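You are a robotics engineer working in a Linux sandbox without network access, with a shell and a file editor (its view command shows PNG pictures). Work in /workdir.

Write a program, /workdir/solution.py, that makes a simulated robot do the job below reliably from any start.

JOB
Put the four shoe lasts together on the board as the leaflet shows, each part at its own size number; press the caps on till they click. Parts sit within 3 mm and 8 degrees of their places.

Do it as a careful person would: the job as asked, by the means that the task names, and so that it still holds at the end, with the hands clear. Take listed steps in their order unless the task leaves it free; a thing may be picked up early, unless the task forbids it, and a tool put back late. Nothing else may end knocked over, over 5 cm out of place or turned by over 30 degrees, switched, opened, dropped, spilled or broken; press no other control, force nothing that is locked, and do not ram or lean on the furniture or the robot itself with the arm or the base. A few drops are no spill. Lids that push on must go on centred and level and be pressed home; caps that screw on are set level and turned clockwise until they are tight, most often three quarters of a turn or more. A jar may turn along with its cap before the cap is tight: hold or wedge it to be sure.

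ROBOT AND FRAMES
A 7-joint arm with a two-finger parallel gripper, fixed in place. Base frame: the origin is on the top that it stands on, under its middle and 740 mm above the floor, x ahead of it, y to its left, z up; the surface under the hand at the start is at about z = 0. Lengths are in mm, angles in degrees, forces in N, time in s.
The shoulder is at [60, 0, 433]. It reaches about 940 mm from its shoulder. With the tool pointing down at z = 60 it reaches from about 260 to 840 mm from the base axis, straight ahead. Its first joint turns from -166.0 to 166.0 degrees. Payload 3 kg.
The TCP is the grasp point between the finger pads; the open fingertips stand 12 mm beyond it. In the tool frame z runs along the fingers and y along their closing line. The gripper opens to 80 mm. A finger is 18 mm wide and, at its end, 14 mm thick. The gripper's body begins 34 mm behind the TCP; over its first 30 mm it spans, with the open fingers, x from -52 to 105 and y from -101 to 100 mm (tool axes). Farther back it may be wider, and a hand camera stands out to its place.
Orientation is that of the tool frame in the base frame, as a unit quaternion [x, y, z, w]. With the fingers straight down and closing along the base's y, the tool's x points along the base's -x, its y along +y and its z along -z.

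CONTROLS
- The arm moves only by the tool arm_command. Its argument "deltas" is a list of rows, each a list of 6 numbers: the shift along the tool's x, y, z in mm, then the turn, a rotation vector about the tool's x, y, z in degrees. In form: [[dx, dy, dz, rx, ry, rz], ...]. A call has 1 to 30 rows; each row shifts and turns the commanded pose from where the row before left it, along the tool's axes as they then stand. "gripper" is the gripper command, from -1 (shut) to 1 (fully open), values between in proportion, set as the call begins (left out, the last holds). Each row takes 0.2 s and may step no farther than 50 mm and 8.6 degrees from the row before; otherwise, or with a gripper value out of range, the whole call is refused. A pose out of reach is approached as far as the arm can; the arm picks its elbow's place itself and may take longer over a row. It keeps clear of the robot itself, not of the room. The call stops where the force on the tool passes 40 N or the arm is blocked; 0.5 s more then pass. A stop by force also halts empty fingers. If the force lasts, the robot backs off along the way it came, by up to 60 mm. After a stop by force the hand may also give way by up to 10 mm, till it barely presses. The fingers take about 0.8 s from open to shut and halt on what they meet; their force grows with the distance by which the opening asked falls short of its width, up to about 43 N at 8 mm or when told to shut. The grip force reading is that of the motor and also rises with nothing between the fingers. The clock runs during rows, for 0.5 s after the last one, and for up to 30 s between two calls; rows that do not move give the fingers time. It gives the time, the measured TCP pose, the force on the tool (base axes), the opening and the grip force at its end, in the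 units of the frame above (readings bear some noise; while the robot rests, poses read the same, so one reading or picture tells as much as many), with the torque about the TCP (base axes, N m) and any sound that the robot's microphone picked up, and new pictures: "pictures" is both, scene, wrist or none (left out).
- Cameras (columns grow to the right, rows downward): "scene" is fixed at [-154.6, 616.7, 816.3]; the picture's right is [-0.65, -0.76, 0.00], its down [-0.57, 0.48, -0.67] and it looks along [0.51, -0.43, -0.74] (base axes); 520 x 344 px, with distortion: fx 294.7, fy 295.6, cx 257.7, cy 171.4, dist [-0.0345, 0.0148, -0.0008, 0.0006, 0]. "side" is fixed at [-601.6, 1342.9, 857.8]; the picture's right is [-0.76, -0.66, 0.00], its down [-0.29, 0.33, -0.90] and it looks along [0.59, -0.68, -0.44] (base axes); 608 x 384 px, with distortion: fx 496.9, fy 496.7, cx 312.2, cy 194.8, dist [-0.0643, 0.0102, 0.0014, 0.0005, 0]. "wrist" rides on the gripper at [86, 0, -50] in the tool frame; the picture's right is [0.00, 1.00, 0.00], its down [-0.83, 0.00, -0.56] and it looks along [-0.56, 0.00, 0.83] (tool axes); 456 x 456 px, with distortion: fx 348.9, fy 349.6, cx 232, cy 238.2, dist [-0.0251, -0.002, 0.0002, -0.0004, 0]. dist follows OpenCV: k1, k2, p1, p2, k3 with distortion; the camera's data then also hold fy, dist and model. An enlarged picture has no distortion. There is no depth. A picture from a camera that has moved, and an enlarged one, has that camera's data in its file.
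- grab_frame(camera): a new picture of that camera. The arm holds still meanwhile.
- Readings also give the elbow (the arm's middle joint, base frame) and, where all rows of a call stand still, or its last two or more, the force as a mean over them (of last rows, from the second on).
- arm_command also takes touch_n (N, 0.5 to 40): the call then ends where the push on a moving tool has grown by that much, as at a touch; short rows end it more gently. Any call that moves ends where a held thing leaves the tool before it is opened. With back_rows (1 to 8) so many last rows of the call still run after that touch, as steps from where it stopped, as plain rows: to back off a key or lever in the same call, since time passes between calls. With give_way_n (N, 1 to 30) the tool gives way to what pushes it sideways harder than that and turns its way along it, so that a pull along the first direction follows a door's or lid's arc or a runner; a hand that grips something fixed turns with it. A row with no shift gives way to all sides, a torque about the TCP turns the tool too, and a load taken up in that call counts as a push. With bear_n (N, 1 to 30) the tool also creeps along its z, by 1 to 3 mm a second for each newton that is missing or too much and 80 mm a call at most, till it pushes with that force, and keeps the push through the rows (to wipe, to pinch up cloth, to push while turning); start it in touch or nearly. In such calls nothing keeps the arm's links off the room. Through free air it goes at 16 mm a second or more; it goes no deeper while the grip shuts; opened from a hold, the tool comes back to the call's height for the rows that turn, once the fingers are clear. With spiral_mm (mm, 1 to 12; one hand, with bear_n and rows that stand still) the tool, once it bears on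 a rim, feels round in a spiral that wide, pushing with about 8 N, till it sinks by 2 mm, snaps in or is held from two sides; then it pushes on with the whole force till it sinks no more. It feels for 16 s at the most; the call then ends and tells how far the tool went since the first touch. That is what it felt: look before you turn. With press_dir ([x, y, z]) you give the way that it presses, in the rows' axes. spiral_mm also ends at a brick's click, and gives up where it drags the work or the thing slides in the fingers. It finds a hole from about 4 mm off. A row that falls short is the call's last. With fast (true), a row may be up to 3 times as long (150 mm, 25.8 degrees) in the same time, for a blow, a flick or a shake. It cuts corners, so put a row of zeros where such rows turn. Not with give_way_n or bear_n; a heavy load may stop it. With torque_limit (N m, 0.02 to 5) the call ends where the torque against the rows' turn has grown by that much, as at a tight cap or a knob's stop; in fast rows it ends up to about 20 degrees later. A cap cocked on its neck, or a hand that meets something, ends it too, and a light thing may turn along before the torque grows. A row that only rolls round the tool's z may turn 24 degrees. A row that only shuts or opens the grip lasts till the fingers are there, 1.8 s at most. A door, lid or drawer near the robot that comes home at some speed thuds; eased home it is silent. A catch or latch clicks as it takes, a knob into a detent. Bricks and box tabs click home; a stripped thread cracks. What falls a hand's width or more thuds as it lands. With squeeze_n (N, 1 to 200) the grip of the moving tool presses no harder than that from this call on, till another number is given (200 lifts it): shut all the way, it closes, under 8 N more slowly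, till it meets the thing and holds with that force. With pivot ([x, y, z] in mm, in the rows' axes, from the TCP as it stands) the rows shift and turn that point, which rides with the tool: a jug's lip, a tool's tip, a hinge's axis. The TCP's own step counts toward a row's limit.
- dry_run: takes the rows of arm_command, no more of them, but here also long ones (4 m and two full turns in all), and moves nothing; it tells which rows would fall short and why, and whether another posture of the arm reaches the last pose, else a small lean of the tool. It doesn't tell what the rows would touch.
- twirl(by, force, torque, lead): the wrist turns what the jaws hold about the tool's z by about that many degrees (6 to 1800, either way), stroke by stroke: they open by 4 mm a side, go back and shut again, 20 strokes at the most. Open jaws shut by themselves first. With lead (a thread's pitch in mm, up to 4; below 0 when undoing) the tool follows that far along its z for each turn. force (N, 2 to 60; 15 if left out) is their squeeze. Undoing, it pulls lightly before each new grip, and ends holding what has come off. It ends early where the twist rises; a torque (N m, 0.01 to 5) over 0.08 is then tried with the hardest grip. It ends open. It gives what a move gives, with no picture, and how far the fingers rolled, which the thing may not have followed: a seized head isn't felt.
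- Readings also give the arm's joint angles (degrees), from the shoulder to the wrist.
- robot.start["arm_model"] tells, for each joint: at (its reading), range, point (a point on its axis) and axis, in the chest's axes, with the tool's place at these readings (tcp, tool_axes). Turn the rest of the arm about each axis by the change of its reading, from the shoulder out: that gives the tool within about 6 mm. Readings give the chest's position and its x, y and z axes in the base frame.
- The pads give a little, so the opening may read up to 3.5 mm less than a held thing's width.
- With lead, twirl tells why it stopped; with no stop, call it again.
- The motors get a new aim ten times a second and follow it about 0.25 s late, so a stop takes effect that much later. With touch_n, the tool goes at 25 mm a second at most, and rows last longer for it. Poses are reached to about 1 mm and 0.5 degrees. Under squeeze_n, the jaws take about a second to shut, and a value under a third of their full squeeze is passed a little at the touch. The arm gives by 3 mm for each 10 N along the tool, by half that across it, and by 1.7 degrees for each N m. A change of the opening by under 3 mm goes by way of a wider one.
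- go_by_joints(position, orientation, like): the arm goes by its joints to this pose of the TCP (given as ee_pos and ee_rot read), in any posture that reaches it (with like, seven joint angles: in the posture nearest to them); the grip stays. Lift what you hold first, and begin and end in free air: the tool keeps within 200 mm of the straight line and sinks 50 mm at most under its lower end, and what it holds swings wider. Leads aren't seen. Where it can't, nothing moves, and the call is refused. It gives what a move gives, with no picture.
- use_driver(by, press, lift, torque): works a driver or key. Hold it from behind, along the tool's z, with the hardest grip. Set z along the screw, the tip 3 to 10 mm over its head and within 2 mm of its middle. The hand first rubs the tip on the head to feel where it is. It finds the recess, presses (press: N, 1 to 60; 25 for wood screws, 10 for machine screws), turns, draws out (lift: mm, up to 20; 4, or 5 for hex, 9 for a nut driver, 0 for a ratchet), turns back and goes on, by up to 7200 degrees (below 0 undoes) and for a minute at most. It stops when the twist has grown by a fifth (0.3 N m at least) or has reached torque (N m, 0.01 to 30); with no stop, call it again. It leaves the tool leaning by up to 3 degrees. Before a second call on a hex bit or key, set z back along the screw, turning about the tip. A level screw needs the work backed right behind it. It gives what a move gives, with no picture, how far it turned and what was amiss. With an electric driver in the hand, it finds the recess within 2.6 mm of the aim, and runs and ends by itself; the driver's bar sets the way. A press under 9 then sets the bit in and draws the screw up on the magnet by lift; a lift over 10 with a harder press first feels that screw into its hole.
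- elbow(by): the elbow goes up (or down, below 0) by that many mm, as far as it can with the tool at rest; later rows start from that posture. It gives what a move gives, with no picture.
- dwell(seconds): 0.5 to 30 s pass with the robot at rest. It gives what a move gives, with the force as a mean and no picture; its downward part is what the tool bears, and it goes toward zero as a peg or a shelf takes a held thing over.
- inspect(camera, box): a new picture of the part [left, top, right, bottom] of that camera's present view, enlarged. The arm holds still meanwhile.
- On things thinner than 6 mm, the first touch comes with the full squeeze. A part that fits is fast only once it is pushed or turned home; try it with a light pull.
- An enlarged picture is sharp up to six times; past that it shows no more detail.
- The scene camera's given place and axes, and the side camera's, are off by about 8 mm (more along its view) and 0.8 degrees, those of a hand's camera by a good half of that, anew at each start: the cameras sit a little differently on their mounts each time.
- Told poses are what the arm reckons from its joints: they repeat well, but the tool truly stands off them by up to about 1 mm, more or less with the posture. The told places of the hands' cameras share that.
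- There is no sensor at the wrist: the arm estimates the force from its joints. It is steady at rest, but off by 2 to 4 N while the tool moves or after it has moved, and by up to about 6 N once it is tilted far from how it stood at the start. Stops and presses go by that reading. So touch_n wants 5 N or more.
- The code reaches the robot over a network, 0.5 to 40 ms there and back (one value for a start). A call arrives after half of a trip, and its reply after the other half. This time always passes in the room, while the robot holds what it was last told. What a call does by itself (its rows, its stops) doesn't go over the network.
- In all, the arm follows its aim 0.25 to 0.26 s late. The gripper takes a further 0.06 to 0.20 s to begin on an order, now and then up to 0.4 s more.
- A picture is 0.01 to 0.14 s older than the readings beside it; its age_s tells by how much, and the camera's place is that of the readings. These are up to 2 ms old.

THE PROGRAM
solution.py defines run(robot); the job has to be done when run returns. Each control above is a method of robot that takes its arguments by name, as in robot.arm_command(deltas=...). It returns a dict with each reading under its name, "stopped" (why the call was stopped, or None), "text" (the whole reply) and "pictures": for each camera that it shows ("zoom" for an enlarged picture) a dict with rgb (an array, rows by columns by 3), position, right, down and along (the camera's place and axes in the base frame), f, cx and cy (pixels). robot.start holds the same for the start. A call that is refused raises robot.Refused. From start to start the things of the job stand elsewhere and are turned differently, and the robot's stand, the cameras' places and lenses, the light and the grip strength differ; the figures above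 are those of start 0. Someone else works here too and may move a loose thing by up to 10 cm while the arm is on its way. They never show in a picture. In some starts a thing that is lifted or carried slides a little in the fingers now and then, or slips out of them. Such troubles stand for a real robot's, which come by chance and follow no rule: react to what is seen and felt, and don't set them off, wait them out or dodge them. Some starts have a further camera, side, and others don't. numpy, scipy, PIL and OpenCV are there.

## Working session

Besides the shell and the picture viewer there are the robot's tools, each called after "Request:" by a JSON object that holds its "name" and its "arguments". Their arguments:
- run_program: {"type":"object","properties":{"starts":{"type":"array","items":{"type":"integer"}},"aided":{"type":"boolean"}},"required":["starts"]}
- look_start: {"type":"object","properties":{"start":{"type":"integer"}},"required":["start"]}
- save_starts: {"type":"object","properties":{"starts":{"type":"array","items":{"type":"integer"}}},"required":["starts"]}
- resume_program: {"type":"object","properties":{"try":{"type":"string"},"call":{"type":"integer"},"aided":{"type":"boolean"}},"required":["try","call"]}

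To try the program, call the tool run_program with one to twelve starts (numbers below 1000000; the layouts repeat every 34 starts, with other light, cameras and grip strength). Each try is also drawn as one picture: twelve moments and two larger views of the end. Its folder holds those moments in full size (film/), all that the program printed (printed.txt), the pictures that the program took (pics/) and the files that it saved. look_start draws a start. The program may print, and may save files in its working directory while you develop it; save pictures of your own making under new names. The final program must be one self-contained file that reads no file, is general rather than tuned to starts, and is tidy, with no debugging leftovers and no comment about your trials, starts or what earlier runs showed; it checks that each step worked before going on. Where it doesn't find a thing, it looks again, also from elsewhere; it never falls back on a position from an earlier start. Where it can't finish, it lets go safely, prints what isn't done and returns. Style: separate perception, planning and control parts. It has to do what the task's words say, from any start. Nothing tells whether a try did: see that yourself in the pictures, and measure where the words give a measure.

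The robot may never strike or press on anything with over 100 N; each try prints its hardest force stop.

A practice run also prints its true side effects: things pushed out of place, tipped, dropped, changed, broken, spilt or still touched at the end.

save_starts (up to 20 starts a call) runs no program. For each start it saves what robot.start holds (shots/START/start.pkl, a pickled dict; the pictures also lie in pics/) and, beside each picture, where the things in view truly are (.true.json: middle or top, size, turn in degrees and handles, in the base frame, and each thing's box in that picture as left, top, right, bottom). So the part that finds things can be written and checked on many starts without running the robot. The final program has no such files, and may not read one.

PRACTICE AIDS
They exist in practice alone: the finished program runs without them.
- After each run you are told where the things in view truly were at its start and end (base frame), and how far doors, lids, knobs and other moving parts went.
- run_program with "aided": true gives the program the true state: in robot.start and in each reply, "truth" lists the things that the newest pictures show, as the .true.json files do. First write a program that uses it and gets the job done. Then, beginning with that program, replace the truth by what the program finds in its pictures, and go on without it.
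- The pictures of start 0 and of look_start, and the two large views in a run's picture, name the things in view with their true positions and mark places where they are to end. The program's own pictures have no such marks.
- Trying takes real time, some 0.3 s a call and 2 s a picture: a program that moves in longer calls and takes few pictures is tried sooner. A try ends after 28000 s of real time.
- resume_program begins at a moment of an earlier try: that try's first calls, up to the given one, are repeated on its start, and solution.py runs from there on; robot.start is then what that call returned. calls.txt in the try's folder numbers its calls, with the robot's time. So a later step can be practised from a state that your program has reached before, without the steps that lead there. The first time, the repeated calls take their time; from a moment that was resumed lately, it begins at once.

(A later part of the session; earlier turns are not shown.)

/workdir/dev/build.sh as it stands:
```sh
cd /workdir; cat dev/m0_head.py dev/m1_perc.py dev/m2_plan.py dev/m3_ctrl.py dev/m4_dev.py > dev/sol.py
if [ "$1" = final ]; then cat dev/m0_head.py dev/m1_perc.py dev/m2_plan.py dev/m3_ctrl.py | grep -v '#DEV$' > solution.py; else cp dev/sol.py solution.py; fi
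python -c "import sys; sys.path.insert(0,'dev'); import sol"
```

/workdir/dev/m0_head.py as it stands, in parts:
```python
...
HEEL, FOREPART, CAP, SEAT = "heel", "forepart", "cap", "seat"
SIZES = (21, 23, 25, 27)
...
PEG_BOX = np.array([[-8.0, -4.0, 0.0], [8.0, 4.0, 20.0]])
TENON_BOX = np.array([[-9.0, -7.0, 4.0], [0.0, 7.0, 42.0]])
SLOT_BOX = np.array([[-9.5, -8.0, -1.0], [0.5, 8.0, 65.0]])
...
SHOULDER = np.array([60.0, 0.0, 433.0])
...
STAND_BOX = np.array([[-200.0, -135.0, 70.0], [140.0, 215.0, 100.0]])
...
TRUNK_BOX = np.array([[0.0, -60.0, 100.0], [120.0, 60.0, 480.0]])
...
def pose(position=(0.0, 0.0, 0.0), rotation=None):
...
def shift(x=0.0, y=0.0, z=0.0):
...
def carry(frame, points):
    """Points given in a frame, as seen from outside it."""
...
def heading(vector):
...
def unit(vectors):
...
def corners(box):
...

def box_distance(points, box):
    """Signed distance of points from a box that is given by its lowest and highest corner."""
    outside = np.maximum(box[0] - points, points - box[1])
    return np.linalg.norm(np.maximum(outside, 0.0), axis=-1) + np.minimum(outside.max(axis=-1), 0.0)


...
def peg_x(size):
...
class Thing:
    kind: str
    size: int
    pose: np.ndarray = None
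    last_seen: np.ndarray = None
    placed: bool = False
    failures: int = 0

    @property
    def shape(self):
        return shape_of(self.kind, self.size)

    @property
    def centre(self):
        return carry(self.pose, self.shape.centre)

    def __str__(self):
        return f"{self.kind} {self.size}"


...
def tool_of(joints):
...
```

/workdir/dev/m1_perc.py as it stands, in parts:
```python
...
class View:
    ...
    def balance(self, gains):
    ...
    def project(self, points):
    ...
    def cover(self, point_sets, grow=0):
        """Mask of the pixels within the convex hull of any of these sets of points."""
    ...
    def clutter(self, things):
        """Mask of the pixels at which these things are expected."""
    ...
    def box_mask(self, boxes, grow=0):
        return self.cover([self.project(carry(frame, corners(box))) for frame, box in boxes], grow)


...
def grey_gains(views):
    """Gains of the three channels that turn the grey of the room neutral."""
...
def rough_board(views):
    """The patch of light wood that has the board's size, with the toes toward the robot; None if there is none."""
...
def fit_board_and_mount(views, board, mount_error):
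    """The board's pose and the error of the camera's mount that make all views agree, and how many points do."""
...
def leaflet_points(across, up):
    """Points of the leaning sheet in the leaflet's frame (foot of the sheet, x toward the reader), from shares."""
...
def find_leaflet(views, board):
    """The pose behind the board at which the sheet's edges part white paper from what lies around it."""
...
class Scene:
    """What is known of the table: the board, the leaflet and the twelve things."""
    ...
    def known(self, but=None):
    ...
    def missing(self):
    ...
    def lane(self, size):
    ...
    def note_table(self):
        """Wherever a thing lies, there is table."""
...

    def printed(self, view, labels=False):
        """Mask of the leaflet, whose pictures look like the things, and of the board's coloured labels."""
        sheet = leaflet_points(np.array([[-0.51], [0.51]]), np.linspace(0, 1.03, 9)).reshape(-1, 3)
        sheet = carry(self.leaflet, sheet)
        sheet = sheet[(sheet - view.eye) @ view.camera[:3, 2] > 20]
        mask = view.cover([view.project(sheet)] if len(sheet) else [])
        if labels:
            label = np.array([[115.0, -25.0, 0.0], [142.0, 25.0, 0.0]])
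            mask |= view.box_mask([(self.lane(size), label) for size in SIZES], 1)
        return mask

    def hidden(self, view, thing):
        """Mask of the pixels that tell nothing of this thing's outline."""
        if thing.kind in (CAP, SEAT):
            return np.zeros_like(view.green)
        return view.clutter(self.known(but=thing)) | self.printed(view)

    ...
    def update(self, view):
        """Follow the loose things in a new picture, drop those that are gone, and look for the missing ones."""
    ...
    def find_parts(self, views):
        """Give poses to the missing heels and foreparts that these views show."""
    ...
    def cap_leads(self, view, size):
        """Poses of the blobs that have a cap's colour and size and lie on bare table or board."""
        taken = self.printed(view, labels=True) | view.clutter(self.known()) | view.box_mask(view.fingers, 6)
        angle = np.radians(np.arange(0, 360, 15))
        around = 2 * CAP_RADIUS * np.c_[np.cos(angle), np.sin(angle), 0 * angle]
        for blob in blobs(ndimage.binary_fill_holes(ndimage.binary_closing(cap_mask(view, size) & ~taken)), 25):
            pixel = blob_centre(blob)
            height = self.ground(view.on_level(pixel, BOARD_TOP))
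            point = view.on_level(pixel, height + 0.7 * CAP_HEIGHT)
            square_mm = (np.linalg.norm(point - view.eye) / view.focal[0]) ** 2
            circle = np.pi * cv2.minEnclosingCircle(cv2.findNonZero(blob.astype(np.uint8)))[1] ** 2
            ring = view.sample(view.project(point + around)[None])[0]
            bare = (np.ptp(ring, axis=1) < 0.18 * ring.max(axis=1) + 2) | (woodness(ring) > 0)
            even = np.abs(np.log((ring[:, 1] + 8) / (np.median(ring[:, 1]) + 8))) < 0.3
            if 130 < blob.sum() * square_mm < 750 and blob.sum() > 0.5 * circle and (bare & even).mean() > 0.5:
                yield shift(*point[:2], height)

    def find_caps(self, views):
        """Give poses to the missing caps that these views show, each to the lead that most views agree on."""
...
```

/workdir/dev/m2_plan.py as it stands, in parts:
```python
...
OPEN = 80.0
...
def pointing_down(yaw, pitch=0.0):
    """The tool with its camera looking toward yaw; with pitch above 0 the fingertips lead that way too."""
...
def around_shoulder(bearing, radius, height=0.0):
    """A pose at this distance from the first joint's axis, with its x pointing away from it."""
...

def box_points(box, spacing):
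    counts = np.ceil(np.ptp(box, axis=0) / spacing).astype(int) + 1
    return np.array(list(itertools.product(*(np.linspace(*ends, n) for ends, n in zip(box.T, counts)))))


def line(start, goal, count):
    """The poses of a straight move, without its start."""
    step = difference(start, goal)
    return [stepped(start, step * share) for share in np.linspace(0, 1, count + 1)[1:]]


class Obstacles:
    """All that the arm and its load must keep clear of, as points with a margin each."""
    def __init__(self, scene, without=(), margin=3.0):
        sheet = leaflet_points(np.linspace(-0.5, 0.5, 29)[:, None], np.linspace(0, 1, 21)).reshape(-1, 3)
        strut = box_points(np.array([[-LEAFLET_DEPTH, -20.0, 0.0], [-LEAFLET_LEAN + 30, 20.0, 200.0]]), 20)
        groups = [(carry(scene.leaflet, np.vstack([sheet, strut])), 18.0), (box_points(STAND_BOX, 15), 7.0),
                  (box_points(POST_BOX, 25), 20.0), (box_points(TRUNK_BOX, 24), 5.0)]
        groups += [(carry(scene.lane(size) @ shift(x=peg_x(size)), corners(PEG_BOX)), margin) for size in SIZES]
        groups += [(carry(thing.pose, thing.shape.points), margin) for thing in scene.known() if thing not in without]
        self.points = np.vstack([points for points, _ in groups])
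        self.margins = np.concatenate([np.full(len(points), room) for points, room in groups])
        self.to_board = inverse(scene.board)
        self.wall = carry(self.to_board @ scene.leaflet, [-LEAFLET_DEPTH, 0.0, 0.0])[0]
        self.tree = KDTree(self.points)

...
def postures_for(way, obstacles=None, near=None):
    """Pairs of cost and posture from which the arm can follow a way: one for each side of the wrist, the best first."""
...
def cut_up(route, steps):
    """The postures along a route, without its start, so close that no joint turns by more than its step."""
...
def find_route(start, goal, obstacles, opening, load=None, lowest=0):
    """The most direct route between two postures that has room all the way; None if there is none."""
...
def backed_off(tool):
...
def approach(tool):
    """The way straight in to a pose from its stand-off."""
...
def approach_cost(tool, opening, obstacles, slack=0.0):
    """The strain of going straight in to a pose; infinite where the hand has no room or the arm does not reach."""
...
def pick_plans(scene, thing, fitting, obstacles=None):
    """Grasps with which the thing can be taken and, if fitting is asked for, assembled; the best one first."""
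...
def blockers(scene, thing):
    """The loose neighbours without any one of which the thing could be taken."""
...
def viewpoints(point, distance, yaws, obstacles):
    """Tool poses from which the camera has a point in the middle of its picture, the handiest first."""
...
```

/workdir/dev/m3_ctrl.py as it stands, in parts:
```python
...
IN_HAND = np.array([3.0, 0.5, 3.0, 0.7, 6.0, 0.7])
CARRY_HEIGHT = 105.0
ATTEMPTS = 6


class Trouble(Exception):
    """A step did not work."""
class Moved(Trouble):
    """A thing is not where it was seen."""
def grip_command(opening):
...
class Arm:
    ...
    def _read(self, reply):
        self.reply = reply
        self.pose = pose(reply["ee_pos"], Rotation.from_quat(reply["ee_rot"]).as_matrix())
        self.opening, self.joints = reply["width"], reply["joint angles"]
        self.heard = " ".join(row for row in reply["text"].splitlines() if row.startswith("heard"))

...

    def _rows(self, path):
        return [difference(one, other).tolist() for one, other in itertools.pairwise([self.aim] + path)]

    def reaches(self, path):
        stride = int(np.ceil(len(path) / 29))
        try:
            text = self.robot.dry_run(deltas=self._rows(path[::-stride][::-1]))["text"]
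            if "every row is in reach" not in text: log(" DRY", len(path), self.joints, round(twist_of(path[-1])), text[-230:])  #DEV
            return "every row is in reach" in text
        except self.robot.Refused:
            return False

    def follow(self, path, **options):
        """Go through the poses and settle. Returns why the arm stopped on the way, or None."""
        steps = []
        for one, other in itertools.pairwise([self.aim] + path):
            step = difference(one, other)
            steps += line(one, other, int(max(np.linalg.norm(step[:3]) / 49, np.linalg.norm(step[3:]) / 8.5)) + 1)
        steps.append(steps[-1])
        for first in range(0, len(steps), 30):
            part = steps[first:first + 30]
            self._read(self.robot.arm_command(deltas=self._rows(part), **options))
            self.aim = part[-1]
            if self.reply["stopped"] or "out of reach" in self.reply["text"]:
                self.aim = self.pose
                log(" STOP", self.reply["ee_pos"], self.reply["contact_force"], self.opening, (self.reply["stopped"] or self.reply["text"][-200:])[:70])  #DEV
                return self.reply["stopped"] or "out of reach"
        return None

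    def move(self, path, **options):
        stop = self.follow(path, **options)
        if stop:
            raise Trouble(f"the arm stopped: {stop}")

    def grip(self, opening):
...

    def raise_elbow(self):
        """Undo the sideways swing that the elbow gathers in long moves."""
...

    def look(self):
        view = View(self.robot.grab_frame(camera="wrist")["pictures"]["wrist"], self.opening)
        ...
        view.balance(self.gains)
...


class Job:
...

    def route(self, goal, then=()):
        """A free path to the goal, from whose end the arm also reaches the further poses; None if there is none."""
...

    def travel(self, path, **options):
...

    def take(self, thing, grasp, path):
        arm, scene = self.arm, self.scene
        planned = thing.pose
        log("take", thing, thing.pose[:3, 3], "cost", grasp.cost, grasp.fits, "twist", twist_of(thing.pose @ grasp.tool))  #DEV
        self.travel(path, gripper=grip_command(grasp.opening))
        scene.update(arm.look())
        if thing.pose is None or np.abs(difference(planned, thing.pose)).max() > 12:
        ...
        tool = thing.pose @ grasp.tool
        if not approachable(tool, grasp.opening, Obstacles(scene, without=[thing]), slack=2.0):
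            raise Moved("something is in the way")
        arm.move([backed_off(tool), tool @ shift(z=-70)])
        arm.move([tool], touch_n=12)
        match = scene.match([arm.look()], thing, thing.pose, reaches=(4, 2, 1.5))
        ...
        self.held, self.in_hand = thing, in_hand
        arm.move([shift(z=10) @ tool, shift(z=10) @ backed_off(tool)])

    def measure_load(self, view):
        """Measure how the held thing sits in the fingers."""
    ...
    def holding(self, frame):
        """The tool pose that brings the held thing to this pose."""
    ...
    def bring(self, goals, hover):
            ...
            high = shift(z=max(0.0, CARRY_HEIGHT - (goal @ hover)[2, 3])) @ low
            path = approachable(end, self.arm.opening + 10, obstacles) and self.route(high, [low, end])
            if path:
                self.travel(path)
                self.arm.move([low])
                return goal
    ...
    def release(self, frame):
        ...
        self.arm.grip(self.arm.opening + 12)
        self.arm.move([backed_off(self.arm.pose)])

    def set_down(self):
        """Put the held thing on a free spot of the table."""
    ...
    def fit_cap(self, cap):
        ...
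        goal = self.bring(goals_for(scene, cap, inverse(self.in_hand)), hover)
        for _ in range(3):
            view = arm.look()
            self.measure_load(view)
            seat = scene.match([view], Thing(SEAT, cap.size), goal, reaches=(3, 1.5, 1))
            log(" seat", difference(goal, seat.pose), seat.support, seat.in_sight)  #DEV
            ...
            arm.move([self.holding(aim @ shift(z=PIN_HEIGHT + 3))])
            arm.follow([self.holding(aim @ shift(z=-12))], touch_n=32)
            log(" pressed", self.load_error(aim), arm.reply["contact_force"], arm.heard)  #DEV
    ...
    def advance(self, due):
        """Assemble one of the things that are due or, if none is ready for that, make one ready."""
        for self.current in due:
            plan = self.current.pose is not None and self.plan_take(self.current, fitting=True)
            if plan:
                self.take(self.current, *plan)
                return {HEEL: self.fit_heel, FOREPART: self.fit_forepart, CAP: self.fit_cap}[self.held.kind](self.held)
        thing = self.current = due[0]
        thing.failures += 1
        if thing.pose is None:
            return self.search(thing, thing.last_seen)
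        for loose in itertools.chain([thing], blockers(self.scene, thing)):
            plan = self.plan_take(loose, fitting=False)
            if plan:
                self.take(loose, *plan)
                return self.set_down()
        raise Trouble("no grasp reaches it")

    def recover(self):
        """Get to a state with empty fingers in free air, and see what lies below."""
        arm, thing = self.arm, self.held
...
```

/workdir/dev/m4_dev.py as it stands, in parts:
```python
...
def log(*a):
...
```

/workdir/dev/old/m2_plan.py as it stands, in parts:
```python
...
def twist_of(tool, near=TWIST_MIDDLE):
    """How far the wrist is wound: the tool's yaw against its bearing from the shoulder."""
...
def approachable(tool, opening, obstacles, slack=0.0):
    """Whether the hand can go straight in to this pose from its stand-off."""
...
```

View /workdir/pics/a.png

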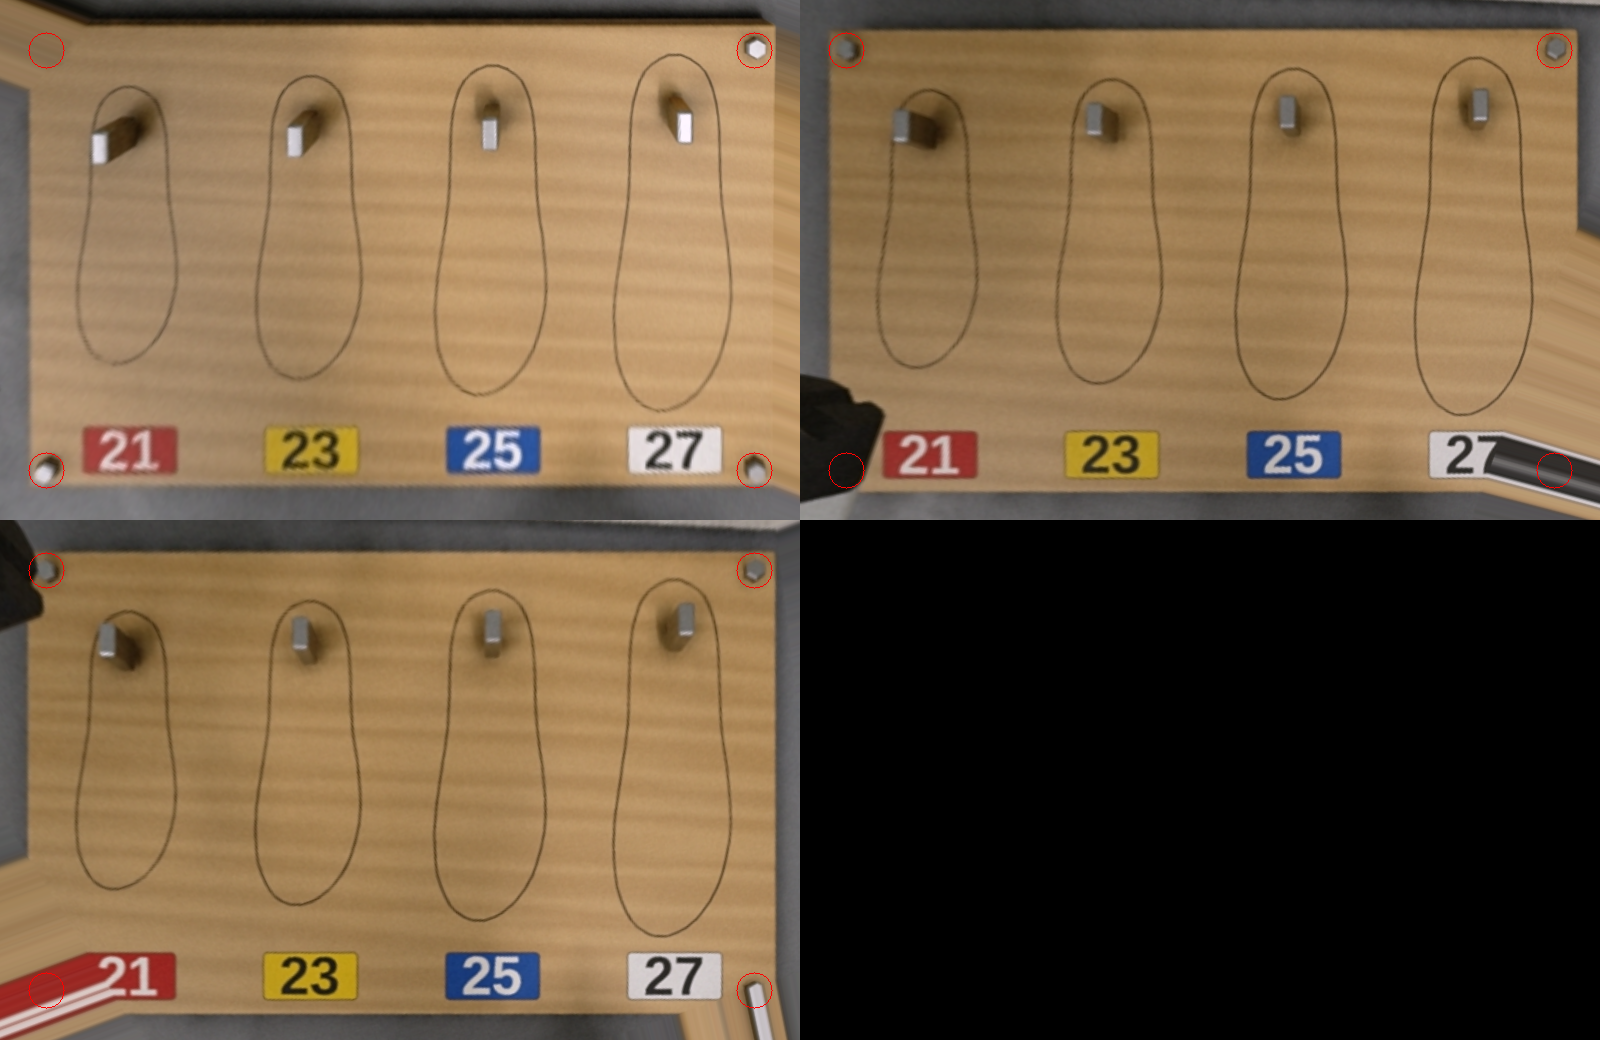

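```bash
cd /workdir && python - <<'E'
p='dev/m0_head.py'; s=open(p).read()
s=s.replace('''TENON_BOX =''','''LABEL_BOX = np.array([[115.0, -25.0, 0.0], [142.0, 25.0, 0.0]])
BOLT_BOX, BOLTS = np.array([[-6.0, -6.0, 0.0], [6.0, 6.0, 4.0]]), [(x, y) for x in (-75, 135) for y in (-177, 177)]
TENON_BOX =''')
open(p,'w').write(s)

p='dev/m1_perc.py'; s=open(p).read()
a=s.index('    def printed('); b=s.index('    def hidden(')
s=s[:a]+'''    def pegs(self):
        return [self.lane(size) @ shift(x=peg_x(size)) for size in SIZES]

    def printed(self, view):
        """Mask of the leaflet, whose pictures look like the things."""
        sheet = leaflet_points(np.array([[-0.51], [0.51]]), np.linspace(0, 1.03, 9)).reshape(-1, 3)
        sheet = carry(self.leaflet, sheet)
        sheet = sheet[(sheet - view.eye) @ view.camera[:3, 2] > 20]
        return view.cover([view.project(sheet)] if len(sheet) else [])

    def fixtures(self, view):
        """Mask of what might pass for a cap: labels, pegs, bolts, and the robot's stand and fingers."""
        boxes = [(self.lane(size), LABEL_BOX) for size in SIZES] + [(peg, PEG_BOX) for peg in self.pegs()]
        boxes += [(self.board @ shift(*bolt), BOLT_BOX) for bolt in BOLTS]
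        boxes += [(np.eye(4), STAND_BOX), (np.eye(4), TRUNK_BOX)]
        return view.box_mask(boxes, 2) | view.box_mask(view.fingers, 6)

'''+s[b:]
s=s.replace('''taken = self.printed(view, labels=True) | view.clutter(self.known()) | view.box_mask(view.fingers, 6)''','''taken = self.printed(view) | self.fixtures(view) | view.clutter(self.known())''')
s=s.replace('''        return self.cover([self.project(carry(frame, corners(box))) for frame, box in boxes], grow)
''','''        """Mask of these (pose, box) pairs, as far as they lie in front of the camera."""
        grids = [carry(frame, box_points(box, 40)) for frame, box in boxes]
        grids = [grid[unit(grid - self.eye) @ self.camera[:3, 2] > 0.55] for grid in grids]
        return self.cover([self.project(grid) for grid in grids if len(grid)], grow)
''')
open(p,'w').write(s)

p='dev/m2_plan.py'; s=open(p).read()
bp=s[s.index('def box_points'):s.index('def line(')]
s=s.replace(bp,'')
s=s.replace('''[(carry(scene.lane(size) @ shift(x=peg_x(size)), corners(PEG_BOX)), margin) for size in SIZES]''','''[(carry(peg, corners(PEG_BOX)), margin) for peg in scene.pegs()]''')
open(p,'w').write(s)
p='dev/m0_head.py'; s=open(p).read()
s=s.replace('def box_distance',bp+'def box_distance')
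open(p,'w').write(s)

p='dev/m3_ctrl.py'; s=open(p).read()
a=s.index('    @property\n    def twist'); b=s.index('    def _rows')
s=s[:a]+s[b:]
s=s.replace('self.opening, self.joints = reply["width"], reply["joint angles"]','self.opening, self.joints = reply["width"], np.array(reply["joint angles"])')
a=s.index('    def reaches('); b=s.index('    def follow(')
s=s[:a]+'''    def reaches(self, way):
        text = self.robot.dry_run(deltas=self._rows(way))["text"]
        if "every row is in reach" not in text: log(" DRY", self.joints, text[-230:])  #DEV
        return "every row is in reach" in text

    def swing(self, route):
        """Follow a route by the joints. Returns whether the robot took all of it."""
        for joints in cut_up(route, [90, 90, 90, 90, 150, 90, 330]):
            tool = tool_of(joints)
            q0, t0 = self.joints, self.reply["time"]  #DEV
            try:
                self._read(self.robot.go_by_joints(position=tool[:3, 3].tolist(), like=joints.tolist(),
                                                   orientation=Rotation.from_matrix(tool[:3, :3]).as_quat().tolist()))
            except self.robot.Refused:
                log(" REFUSED", self.joints, joints, tool[:3, 3])  #DEV
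                return False
            dev_swing(self, q0, t0, joints)  #DEV
            self.aim = self.pose if self.reply["stopped"] else tool
            if self.reply["stopped"]:
                raise Trouble(f"the arm stopped: {self.reply['stopped']}")
        return True

'''+s[b:]
a=s.index('    def raise_elbow'); b=s.index('    def look(')
s=s[:a]+s[b:]
s=s.replace('''    def move(self, path, **options):
        stop = self.follow(path, **options)
        if stop:
            raise Trouble(f"the arm stopped: {stop}")
''','''    def move(self, way, **options):
        stop = self.follow(way, **options)
        if stop:
            raise Trouble(f"the arm stopped: {stop}")

    def withdraw(self, way):
        """Go as far along a way as the arm reaches."""
        stop = self.follow(way)
        if stop not in (None, OUT_OF_REACH):
            raise Trouble(f"the arm stopped: {stop}")
''')
s=s.replace('''def follow(self, path, **options):''','''def follow(self, way, **options):''').replace('''itertools.pairwise([self.aim] + path)''','''itertools.pairwise([self.aim] + way)''').replace('def _rows(self, path)','def _rows(self, way)')
s=s.replace('''or "out of reach" in self.reply["text"]''','''or OUT_OF_REACH in self.reply["text"]''').replace('''return self.reply["stopped"] or "out of reach"''','''return self.reply["stopped"] or OUT_OF_REACH''')
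s=s.replace('ATTEMPTS = 6\n','ATTEMPTS = 6\nOUT_OF_REACH = "out of reach"\n')
a=s.index('    def route('); b=s.index('    def take(')
s=s[:a]+'''    def go_to(self, way):
        """Go to the first pose of a way, in a posture from which the arm can follow the rest. Returns if it could."""
        arm = self.arm
        load = (self.in_hand, self.held.shape.box) if self.held else None
        obstacles = Obstacles(self.scene, without=[self.held], margin=10.0)
        for _, posture in postures_for(way, obstacles):
            for lowest in (0, 310):
                route = find_route(arm.joints, posture, obstacles, arm.opening, load, lowest)
                if route is None: log(" NO ROUTE", arm.joints, posture)  #DEV
                if route and arm.swing(route):
                    if len(way) == 1 or arm.reaches(way[1:]):
                        return True
                    break
        return False

    def look_at(self, point, distance, yaws=None):
        """A picture of a point, by preference taken from the robot's side; None if there is no place for that."""
        yaws = heading(point - SHOULDER) + np.arange(0, 360, 30) if yaws is None else yaws
        if self.arm.opening < OPEN - 5:
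            self.arm.grip(OPEN)
        for tool in itertools.islice(viewpoints(point, distance, yaws, Obstacles(self.scene, margin=25.0)), 6):
            if self.go_to([tool]):
                return self.arm.look()
        return None

    # ---- Finding things ----------------------------------------------------------------------------------------------

    def survey(self):
        """Sweep the table from high up, find the board and the leaflet, and calibrate the camera on the board."""
        arm = self.arm
        arm.withdraw([shift(z=SURVEY_HEIGHT - arm.pose[2, 3]) @ arm.pose])
        side = 1 if arm.joints[0] < 0 else -1
        views = []
        for pitch, bearings in ((-20, np.arange(-120, 121, 40)), (-5, np.arange(100, -101, -40))):
            for bearing in side * bearings:
                tool = around_shoulder(bearing, 385, SURVEY_HEIGHT) @ pointing_down(0, pitch)
                arm.swing([arm.joints, postures_for([tool])[0][1]])
                views.append(arm.look())
            arm.gains = grey_gains(views)
            for view in views:
                view.balance(arm.gains)
            board = rough_board(views)
            if board is not None:
                break
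        else:
            raise Trouble("the board was not found")
        board, arm.mount_error, _ = fit_board_and_mount(views, board, arm.mount_error)
        self.scene = Scene(board, find_leaflet(views, board))
        self.scene.find_parts(views)
        for yaw in heading(board[:3, 0]) + np.array([180, 270, 360]):
            views.append(self.look_at(carry(board, [10.0, 0.0, 0.0]), 310, yaw + np.array([0, -20, 20])))
        views = [view for view in views if view]
        board, arm.mount_error, agreeing = fit_board_and_mount(views, board, arm.mount_error)
        log("mount", arm.mount_error, agreeing, len(views), board[:2, 3], heading(board[:, 0]))  #DEV
        if agreeing < 600:
            raise Trouble("the outlines on the board were not recognised")
        self.scene = Scene(board, find_leaflet(views, board))
        self.scene.find_parts(views)
        self.scene.find_caps(views)
        self.scene.note_table()
        log("missing", [str(t) for t in self.scene.missing()])  #DEV

    def search(self, thing):
        """Look for a missing thing: first from three sides where it was last seen, then all over the table."""
        places = [(around_shoulder(bearing, radius)[:3, 3], bearing + side)
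                  for radius, side, bearings in ((190, 180, range(-100, 101, 50)), (420, 0, range(120, -121, -40)),
                                                 (720, 0, range(-125, 126, 25)), (420, 120, range(100, -101, -40)))
                  for bearing in bearings]
        if thing.last_seen is not None:
            places = [(thing.last_seen, heading(thing.last_seen - SHOULDER) + side) for side in (0, 180, 90)] + places
        for point, yaw in places:
            view = self.look_at(point, 380, yaw + np.arange(0, 360, 30))
            log("search", thing, point, bool(view))  #DEV
            if view:
                self.scene.update(view)
            if thing.pose is not None:
                return
        raise Trouble("it was not found")

    # ---- Taking and letting go ---------------------------------------------------------------------------------------

    def reach_for(self, thing, fitting):
        """Go to the stand-off of the best grasp that the arm reaches. Returns that grasp, or None."""
        for grasp in itertools.islice(pick_plans(self.scene, thing, fitting), 8):
            if self.go_to(approach(thing.pose @ grasp.tool)):
                return grasp
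        return None

'''+s[b:]
s=s.replace('def take(self, thing, grasp, path):','def take(self, thing, grasp):')
s=s.replace('''"twist", twist_of(thing.pose @ grasp.tool))  #DEV
        self.travel(path, gripper=grip_command(grasp.opening))
''','''"t", arm.reply["time"])  #DEV
''')
s=s.replace('''        if not approachable(tool, grasp.opening, Obstacles(scene, without=[thing]), slack=2.0):
            raise Moved("something is in the way")
        arm.move([backed_off(tool), tool @ shift(z=-70)])
''','''        if approach_cost(tool, grasp.opening, Obstacles(scene, without=[thing]), slack=2.0) == np.inf:
            raise Moved("something is in the way")
        arm.grip(grasp.opening)
        arm.move([backed_off(tool), tool @ shift(z=-70)])
''')
s=s.replace('arm.move([shift(z=10) @ tool, shift(z=10) @ backed_off(tool)])','arm.withdraw([shift(z=10) @ tool, shift(z=10) @ backed_off(tool)])')
s=s.replace('''            path = approachable(end, self.arm.opening + 10, obstacles) and self.route(high, [low, end])
            if path:
                self.travel(path)
''','''            if approach_cost(end, self.arm.opening + 10, obstacles) < np.inf and self.go_to([high, low, end]):
''')
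s=s.replace('self.arm.move([backed_off(self.arm.pose)])','self.arm.withdraw([backed_off(self.arm.pose)])')
a=s.index('        for self.current in due:'); b=s.index('    def recover')
s=s[:a]+'''        for self.current in due:
            grasp = self.current.pose is not None and self.reach_for(self.current, fitting=True)
            if grasp:
                self.take(self.current, grasp)
                return {HEEL: self.fit_heel, FOREPART: self.fit_forepart, CAP: self.fit_cap}[self.held.kind](self.held)
        thing = self.current = due[0]
        thing.failures += 1
        if thing.pose is None:
            return self.search(thing)
        for loose in itertools.chain([thing], blockers(self.scene, thing)):
            grasp = self.reach_for(loose, fitting=False)
            if grasp:
                self.take(loose, grasp)
                return self.set_down()
        thing.last_seen, thing.pose = thing.centre, None
        raise Trouble("no grasp reaches it")

'''+s[b:]
s=s.replace('CARRY_HEIGHT = 105.0','SURVEY_HEIGHT, CARRY_HEIGHT = 460.0, 105.0')
s=s.replace('''arm.follow([self.holding(aim @ shift(z=-12))], touch_n=32)''','''arm.follow([self.holding(aim @ shift(z=-depth))], touch_n=32)''').replace('''        for _ in range(3):
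            view = arm.look()
            self.measure_load(view)
            seat''','''        for depth in (9, 12, 14):
            view = arm.look()
            self.measure_load(view)
            seat''')
open(p,'w').write(s)
open('dev/m4_dev.py','a').write('''def dev_swing(arm, q0, t0, goal):
    dq = arm.joints - q0
    pts = np.array([tool_of(q0 + dq * s)[:3, 3] for s in np.linspace(0, 1, 12)])
    want = 0.8 + max(np.linalg.norm(np.diff(pts, axis=0), axis=1).sum() / 260, np.abs(dq).max() / 43)
    took = arm.reply["time"] - t0
    if arm.reply["stopped"] or np.abs(arm.joints - goal).max() > 8:
        log(" SWING", q0, goal, arm.joints, arm.reply["stopped"], arm.opening)
    log(f"  [swing {took:.1f} {want:.1f}]")
''')
E
sh dev/build.sh && python dev/p1.py > /dev/null && python dev/p5.py
```

```text
0 ['0.0', '0.0', '0.0', '0.0', '0.0', '0.0', '0.0', '0.0', '0.0', 'MOVE', '0.0', '0.0'] 1.7
1 ['0.0', '0.0', '1.5', '0.0', '0.0', '3.0', '0.0', '0.0', '0.0', '0.0', '1.5', '0.0'] 2.0
2 ['0.0', '0.0', 'NONE', '0.0', '0.0', '0.0', '0.0', '0.0', '1.5', '0.0', '0.0', '0.0'] 1.5
3 ['0.0', '0.0', '0.0', '0.0', '0.0', '0.0', '0.0', '0.0', '0.0', '0.0', '3.0', '3.0'] 1.0
6 ['0.0', '0.0', '0.0', '0.0', '0.0', '0.0', '0.0', '0.0', '0.0', '0.0', '0.0', '0.0'] 1.9
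9 ['0.0', '0.0', '0.0', '0.0', 'MOVE', '0.0', '0.0', '0.0', '0.0', '0.0', '0.0', '0.0'] 2.4
11 ['0.0', '0.0', '0.0', '0.0', '0.0', '0.0', 'MOVE', '0.0', '0.0', '0.0', '0.0', '0.0'] 1.7
12 ['0.0', '0.0', '0.0', '0.0', 'MOVE', '0.0', '0.0', 'MOVE', '0.0', '1.5', '3.0', '0.0'] 1.3
17 ['0.0', '0.0', '2.0', '0.0', '0.0', '0.0', '0.0', '0.0', '3.0', '0.0', '0.0', '0.0'] 2.0
18 ['0.0', 'MOVE', '0.0', '0.0', '0.0', '0.0', '0.0', '0.0', '-', '0.0', '0.0', '0.0'] 2.0
20 ['0.0', '0.0', '0.0', '0.0', '3.5', '0.0', 'NONE', '0.0', '0.0', '0.0', '0.0', '0.0'] 2.6
27 ['0.0', '0.0', '0.0', '0.0', '0.0', '0.0', '0.0', '0.0', '0.0', '0.0', '0.0', '0.0'] 1.9
```

Request:
{"name": "run_program", "arguments": {"starts": [0,1,2,3,6,9,18,20]}}

```text
start 0: the program ran to its end; ended at 378 s after 312 calls; force stops 0; side effects: none; picture: runs/014_start0/film.png
truly, at the start (base frame, mm): heel block middle [416.0, -269.0, 30.0], turned -24.0 degrees; last forepart middle [297.0, 326.0, 25.0], turned 175.0 degrees; heel block middle [85.0, 460.0, 32.0], turned -32.0 degrees; last forepart middle [404.0, -376.0, 27.0], turned 5.0 degrees; heel block middle [301.0, -373.0, 33.0], turned 92.0 degrees; last forepart middle [492.0, 475.0, 28.0], turned 70.0 degrees; heel block middle [469.0, 338.0, 35.0], turned -80.0 degrees; last forepart middle [280.0, -186.0, 30.0], turned 102.0 degrees; size cap middle [323.0, 552.0, 6.0], turned -30.0 degrees; size cap middle [603.0, -262.0, 6.0], turned 25.0 degrees; size cap middle [337.0, -262.0, 6.0], turned 104.0 degrees; size cap middle [72.0, 278.0, 6.0], turned 44.0 degrees
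truly, at the end (base frame, mm): heel block middle [388.0, 218.0, 44.0], turned -91.0 degrees; last forepart middle [322.0, 221.0, 39.0], turned -91.0 degrees; heel block middle [390.0, 126.0, 46.0], turned -90.0 degrees; last forepart middle [319.0, 128.0, 41.0], turned -91.0 degrees; heel block middle [393.0, 34.0, 47.0], turned -90.0 degrees; last forepart middle [315.0, 36.0, 42.0], turned -90.0 degrees; heel block middle [397.0, -58.0, 49.0], turned -91.0 degrees; last forepart middle [311.0, -56.0, 44.0], turned -90.0 degrees; size cap middle [393.0, 218.0, 75.0], turned 9.0 degrees; size cap middle [396.0, 126.0, 78.0], turned 65.0 degrees; size cap middle [400.0, 34.0, 81.0], turned -6.0 degrees; size cap middle [404.0, -58.0, 84.0], turned 134.0 degrees; leaflet middle [591.0, 38.0, 133.0], turned -90.0 degrees
heel 21: it is not between the fingers
All four lasts are together.

start 1: the program ran to its end; ended at 534 s after 432 calls; force stops 1, the hardest at 40 N; side effects: none; picture: runs/014_start1/film.png
truly, at the start (base frame, mm): heel block middle [231.0, -313.0, 30.0], turned 52.0 degrees; last forepart middle [267.0, 588.0, 25.0], turned 81.0 degrees; heel block middle [336.0, 452.0, 32.0], turned -129.0 degrees; last forepart middle [294.0, -178.0, 27.0], turned 82.0 degrees; heel block middle [171.0, -207.0, 33.0], turned 99.0 degrees; last forepart middle [458.0, 564.0, 28.0], turned -6.0 degrees; heel block middle [29.0, 421.0, 35.0], turned -11.0 degrees; last forepart middle [254.0, -91.0, 30.0], turned -94.0 degrees; size cap middle [140.0, 593.0, 6.0], turned 11.0 degrees; size cap middle [385.0, -238.0, 6.0], turned -90.0 degrees; size cap middle [538.0, -110.0, 6.0], turned 139.0 degrees; size cap middle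 [360.0, 585.0, 6.0], turned 99.0 degrees; leaflet middle [546.0, 185.0, 133.0], turned -90.0 degrees
truly, at the end (base frame, mm): heel block middle [338.0, 318.0, 44.0], turned -90.0 degrees; last forepart middle [273.0, 319.0, 39.0], turned -90.0 degrees; heel block middle [341.0, 226.0, 46.0], turned -89.0 degrees; last forepart middle [268.0, 226.0, 41.0], turned -89.0 degrees; heel block middle [344.0, 134.0, 47.0], turned -90.0 degrees; last forepart middle [245.0, 499.0, 28.0], turned -80.0 degrees; heel block middle [346.0, 42.0, 49.0], turned -90.0 degrees; last forepart middle [261.0, 43.0, 44.0], turned -90.0 degrees; size cap middle [344.0, 318.0, 75.0], turned -172.0 degrees; size cap middle [347.0, 226.0, 78.0], turned 180.0 degrees; size cap middle [350.0, 134.0, 81.0], turned 79.0 degrees; size cap middle [353.0, 42.0, 84.0], turned 39.0 degrees; leaflet middle [546.0, 185.0, 133.0], turned -90.0 degrees
forepart 25: no place for it is in reach
forepart 25: no place for it is in reach
forepart 25: no place for it is in reach
forepart 25: no place for it is in reach
forepart 25: no place for it is in reach
forepart 25: no place for it is in reach
cap 27: the arm stopped: the force on the tool passed its limit at 40 N (the readings are from after the stop); the commanded pose is now the measured one
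Not done: forepart 25

start 2: the program ran to its end; ended at 344 s after 285 calls; force stops 0; side effects: none; picture: runs/014_start2/film.png
truly, at the start (base frame, mm): heel block middle [451.0, -171.0, 30.0], turned -165.0 degrees; last forepart middle [91.0, 523.0, 25.0], turned -174.0 degrees; heel block middle [-131.0, 394.0, 32.0], turned -111.0 degrees; last forepart middle [571.0, 31.0, 27.0], turned 164.0 degrees; heel block middle [587.0, 173.0, 33.0], turned -64.0 degrees; last forepart middle [-44.0, 628.0, 28.0], turned 12.0 degrees; heel block middle [2.0, 373.0, 35.0], turned -42.0 degrees; last forepart middle [372.0, 26.0, 30.0], turned -62.0 degrees; size cap middle [123.0, 751.0, 6.0], turned 110.0 degrees; size cap middle [491.0, 144.0, 6.0], turned -126.0 degrees; size cap middle [691.0, 139.0, 6.0], turned -75.0 degrees; size cap middle [-20.0, 458.0, 6.0], turned -84.0 degrees; leaflet middle [406.0, 407.0, 133.0], turned -45.0 degrees
truly, at the end (base frame, mm): heel block middle [156.0, 393.0, 44.0], turned -45.0 degrees; last forepart middle [-7.0, 389.0, 8.0], turned 170.0 degrees; heel block middle [223.0, 329.0, 46.0], turned -44.0 degrees; last forepart middle [170.0, 279.0, 41.0], turned -46.0 degrees; heel block middle [587.0, 173.0, 33.0], turned -64.0 degrees; last forepart middle [-44.0, 628.0, 28.0], turned 12.0 degrees; heel block middle [357.0, 204.0, 49.0], turned -46.0 degrees; last forepart middle [294.0, 145.0, 44.0], turned -46.0 degrees; size cap middle [160.0, 397.0, 75.0], turned 104.0 degrees; size cap middle [227.0, 334.0, 78.0], turned -122.0 degrees; size cap middle [691.0, 139.0, 6.0], turned -75.0 degrees; size cap middle [362.0, 209.0, 84.0], turned -169.0 degrees; leaflet middle [406.0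, 407.0, 133.0], turned -45.0 degrees
heel 21: the arm stopped: stopped in row 2: the force on the tool changed by as much as was asked; the commanded pose now lies on the row's line, as far along as the tool got
heel 25: no grasp reaches it
heel 25: no grasp reaches it
heel 25: no grasp reaches it
forepart 21: the arm stopped: stopped in row 5: the held thing left the tool; the commanded pose is now the measured one
forepart 21: it is no longer where it was
forepart 21: it is not between the fingers
forepart 21: it has shifted in the fingers
forepart 21: the arm stopped: the held thing left the tool; the commanded pose is now the measured one
Not done: heel 25, forepart 21, forepart 25, cap 25

start 3: the program ran to its end; ended at 598 s after 525 calls; force stops 0; side effects: none; picture: runs/014_start3/film.png
truly, at the start (base frame, mm): heel block middle [324.0, -475.0, 30.0], turned -152.0 degrees; last forepart middle [351.0, 351.0, 25.0], turned -27.0 degrees; heel block middle [220.0, 211.0, 32.0], turned 63.0 degrees; last forepart middle [419.0, -370.0, 27.0], turned -95.0 degrees; heel block middle [132.0, -365.0, 33.0], turned -99.0 degrees; last forepart middle [44.0, 256.0, 28.0], turned -8.0 degrees; heel block middle [212.0, 439.0, 35.0], turned 52.0 degrees; last forepart middle [320.0, -280.0, 30.0], turned -98.0 degrees; size cap middle [441.0, 336.0, 6.0], turned 52.0 degrees; size cap middle [474.0, -265.0, 6.0], turned -11.0 degrees; size cap middle [498.0, -219.0, 6.0], turned -162.0 degrees; size cap middle [538.0, 334.0, 6.0], turned 90.0 degrees; leaflet middle [536.0, 31.0, 133.0], turned -89.0 degrees
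truly, at the end (base frame, mm): heel block middle [338.0, 118.0, 44.0], turned -90.0 degrees; last forepart middle [284.0, 381.0, 25.0], turned -90.0 degrees; heel block middle [340.0, 26.0, 46.0], turned -89.0 degrees; last forepart middle [268.0, 27.0, 41.0], turned -90.0 degrees; heel block middle [344.0, -66.0, 47.0], turned -88.0 degrees; last forepart middle [265.0, -67.0, 42.0], turned -89.0 degrees; heel block middle [346.0, -158.0, 49.0], turned -91.0 degrees; last forepart middle [261.0, -156.0, 44.0], turned -90.0 degrees; size cap middle [343.0, 118.0, 75.0], turned -97.0 degrees; size cap middle [346.0, 26.0, 78.0], turned -81.0 degrees; size cap middle [498.0, -219.0, 6.0], turned -162.0 degrees; size cap middle [353.0, -158.0, 84.0], turned -41.0 degrees; leaflet middle [536.0, 31.0, 133.0], turned -89.0 degrees
forepart 21: no place for it is in reach
forepart 25: it does not go into the dovetail
solution.py:279: RuntimeWarning: invalid value encountered in arccos
  q1, q2 = np.arctan2(forward * upper_arm[:, 1], forward * upper_arm[:, 0]), forward * np.arccos(upper_arm[:, 2])
forepart 27: it is no longer where it was
forepart 21: no place for it is in reach
forepart 21: no place for it is in reach
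forepart 21: no place for it is in reach
forepart 21: no place for it is in reach
forepart 21: no place for it is in reach
cap 25: no grasp reaches it
cap 25: no grasp reaches it
cap 25: no grasp reaches it
Not done: forepart 21, cap 25

start 6: the program ran to its end; ended at 407 s after 332 calls; force stops 0; side effects: none; picture: runs/014_start6/film.png
truly, at the start (base frame, mm): heel block middle [189.0, -335.0, 30.0], turned -95.0 degrees; last forepart middle [455.0, 173.0, 25.0], turned -108.0 degrees; heel block middle [294.0, 163.0, 32.0], turned -98.0 degrees; last forepart middle [389.0, -498.0, 27.0], turned -88.0 degrees; heel block middle [78.0, -487.0, 33.0], turned -133.0 degrees; last forepart middle [514.0, 387.0, 28.0], turned 62.0 degrees; heel block middle [264.0, 390.0, 35.0], turned -36.0 degrees; last forepart middle [386.0, -387.0, 30.0], turned 29.0 degrees; size cap middle [195.0, -436.0, 6.0], turned -74.0 degrees; size cap middle [571.0, -482.0, 6.0], turned 108.0 degrees; size cap middle [450.0, 279.0, 6.0], turned 34.0 degrees; leaflet middle [586.0, -166.0, 133.0], turned -94.0 degrees
truly, at the end (base frame, mm): heel block middle [388.0, 68.0, 44.0], turned -90.0 degrees; last forepart middle [322.0, 69.0, 39.0], turned -90.0 degrees; heel block middle [391.0, -24.0, 46.0], turned -90.0 degrees; last forepart middle [318.0, -24.0, 41.0], turned -90.0 degrees; heel block middle [393.0, -115.0, 47.0], turned -90.0 degrees; last forepart middle [314.0, -115.0, 42.0], turned -89.0 degrees; heel block middle [396.0, -208.0, 49.0], turned -90.0 degrees; last forepart middle [310.0, -208.0, 44.0], turned -89.0 degrees; size cap middle [394.0, 68.0, 75.0], turned -86.0 degrees; size cap middle [397.0, -24.0, 78.0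], turned -85.0 degrees; size cap middle [400.0, -115.0, 81.0], turned 68.0 degrees; size cap middle [403.0, -208.0, 84.0], turned -27.0 degrees; leaflet middle [586.0, -166.0, 133.0], turned -94.0 degrees
forepart 23: no place for it is in reach
forepart 27: the arm stopped: stopped in row 3: the force on the tool changed by as much as was asked; the commanded pose now lies on the row's line, as far along as the tool got
All four lasts are together.

start 9: the program ran to its end; ended at 359 s after 301 calls; force stops 0; side effects: none; picture: runs/014_start9/film.png
truly, at the start (base frame, mm): heel block middle [623.0, -205.0, 30.0], turned 39.0 degrees; last forepart middle [-123.0, 322.0, 25.0], turned -173.0 degrees; heel block middle [-66.0, 529.0, 32.0], turned 61.0 degrees; last forepart middle [710.0, -30.0, 27.0], turned -23.0 degrees; heel block middle [327.0, -135.0, 33.0], turned 97.0 degrees; last forepart middle [152.0, 533.0, 28.0], turned -23.0 degrees; heel block middle [26.0, 355.0, 35.0], turned -86.0 degrees; last forepart middle [552.0, 57.0, 30.0], turned -66.0 degrees; size cap middle [31.0, 544.0, 6.0], turned 157.0 degrees; size cap middle [506.0, -130.0, 6.0], turned -36.0 degrees; size cap middle [518.0, -79.0, 6.0], turned 174.0 degrees; size cap middle [-12.0, 672.0, 6.0], turned -165.0 degrees; leaflet middle [463.0, 384.0, 133.0], turned -44.0 degrees
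truly, at the end (base frame, mm): heel block middle [226.0, 322.0, 44.0], turned -45.0 degrees; last forepart middle [178.0, 276.0, 39.0], turned -45.0 degrees; heel block middle [293.0, 259.0, 46.0], turned -45.0 degrees; last forepart middle [240.0, 209.0, 41.0], turned -46.0 degrees; heel block middle [360.0, 196.0, 47.0], turned -46.0 degrees; last forepart middle [303.0, 141.0, 42.0], turned -45.0 degrees; heel block middle [427.0, 133.0, 49.0], turned -45.0 degrees; last forepart middle [365.0, 73.0, 44.0], turned -45.0 degrees; size cap middle [230.0, 326.0, 75.0], turned -29.0 degrees; size cap middle [297.0, 263.0, 78.0], turned 107.0 degrees; size cap middle [365.0, 201.0, 81.0], turned -31.0 degrees; size cap middle [432.0, 138.0, 84.0], turned -50.0 degrees; leaflet middle [463.0, 384.0, 133.0], turned -44.0 degrees
All four lasts are together.

start 18: the program ran to its end; ended at 635 s after 554 calls; force stops 0; side effects: none; picture: runs/014_start18/film.png
truly, at the start (base frame, mm): heel block middle [300.0, -593.0, 30.0], turned 98.0 degrees; last forepart middle [342.0, 276.0, 25.0], turned 26.0 degrees; heel block middle [220.0, 237.0, 32.0], turned 20.0 degrees; last forepart middle [196.0, -339.0, 27.0], turned 69.0 degrees; heel block middle [406.0, -348.0, 33.0], turned -68.0 degrees; last forepart middle [614.0, 253.0, 28.0], turned 78.0 degrees; heel block middle [216.0, 386.0, 35.0], turned 157.0 degrees; last forepart middle [472.0, -446.0, 30.0], turned 111.0 degrees; size cap middle [156.0, 74.0, 6.0], turned -70.0 degrees; size cap middle [299.0, -331.0, 6.0], turned -124.0 degrees; size cap middle [62.0, -359.0, 6.0], turned 58.0 degrees; leaflet middle [577.0, -95.0, 133.0], turned -89.0 degrees
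truly, at the end (base frame, mm): heel block middle [235.0, 372.0, 28.0], turned -85.0 degrees; last forepart middle [342.0, 276.0, 25.0], turned 26.0 degrees; heel block middle [357.0, -307.0, 16.0], turned 75.0 degrees; last forepart middle [196.0, -339.0, 27.0], turned 69.0 degrees; heel block middle [393.0, -116.0, 47.0], turned -90.0 degrees; last forepart middle [314.0, -114.0, 42.0], turned -91.0 degrees; heel block middle [396.0, -208.0, 49.0], turned -93.0 degrees; last forepart middle [311.0, -201.0, 44.0], turned -93.0 degrees; size cap middle [156.0, 74.0, 6.0], turned -70.0 degrees; size cap middle [299.0, -331.0, 6.0], turned -124.0 degrees; size cap middle [400.0, -116.0, 81.0], turned 76.0 degrees; size cap middle [403.0, -208.0, 84.0], turned 108.0 degrees; leaflet middle [577.0, -95.0, 133.0], turned -89.0 degrees
heel 21: the arm stopped: the held thing left the tool; the commanded pose is now the measured one
heel 25: it is not between the fingers
heel 23: the arm stopped: stopped in row 1: the held thing left the tool; the commanded pose is now the measured one
heel 23: it has shifted in the fingers
heel 21: it does not go on its peg
heel 21: it does not go on its peg
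heel 21: it does not go on its peg
heel 23: the arm stopped: the held thing left the tool; the commanded pose is now the measured one
heel 21: it does not go on its peg
heel 21: it does not go on its peg
heel 23: the arm stopped: the held thing left the tool; the commanded pose is now the measured one
Not done: heel 21, heel 23, forepart 21, forepart 23, cap 21, cap 23

start 20: the program ran to its end; ended at 468 s after 392 calls; force stops 0; side effects: none; picture: runs/014_start20/film.png
truly, at the start (base frame, mm): heel block middle [344.0, -240.0, 30.0], turned -110.0 degrees; last forepart middle [591.0, 594.0, 25.0], turned 88.0 degrees; heel block middle [216.0, 651.0, 32.0], turned -112.0 degrees; last forepart middle [493.0, -260.0, 27.0], turned 53.0 degrees; heel block middle [180.0, -245.0, 33.0], turned -171.0 degrees; last forepart middle [598.0, 411.0, 28.0], turned -74.0 degrees; heel block middle [179.0, 527.0, 35.0], turned -118.0 degrees; last forepart middle [411.0, -124.0, 30.0], turned -111.0 degrees; size cap middle [281.0, 443.0, 6.0], turned -121.0 degrees; size cap middle [417.0, 466.0, 6.0], turned -166.0 degrees; leaflet middle [591.0, 130.0, 133.0], turned -90.0 degrees
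truly, at the end (base frame, mm): heel block middle [388.0, 268.0, 44.0], turned -90.0 degrees; last forepart middle [323.0, 269.0, 39.0], turned -90.0 degrees; heel block middle [390.0, 176.0, 46.0], turned -91.0 degrees; last forepart middle [317.0, 178.0, 41.0], turned -90.0 degrees; heel block middle [394.0, 84.0, 47.0], turned -90.0 degrees; last forepart middle [598.0, 411.0, 28.0], turned -74.0 degrees; heel block middle [396.0, -7.0, 49.0], turned -90.0 degrees; last forepart middle [493.0, -254.0, 30.0], turned -180.0 degrees; size cap middle [394.0, 268.0, 75.0], turned 18.0 degrees; size cap middle [396.0, 176.0, 78.0], turned 106.0 degrees; size cap middle [400.0, 84.0, 81.0], turned 96.0 degrees; size cap middle [404.0, -8.0, 84.0], turned -7.0 degrees; leaflet middle [591.0, 130.0, 133.0], turned -90.0 degrees
forepart 27: no place for it is in reach
forepart 27: no place for it is in reach
forepart 27: no place for it is in reach
forepart 27: no place for it is in reach
forepart 27: no place for it is in reach
forepart 27: no place for it is in reach
forepart 25: no grasp reaches it
forepart 25: no grasp reaches it
forepart 25: no grasp reaches it
Not done: forepart 25, forepart 27
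```

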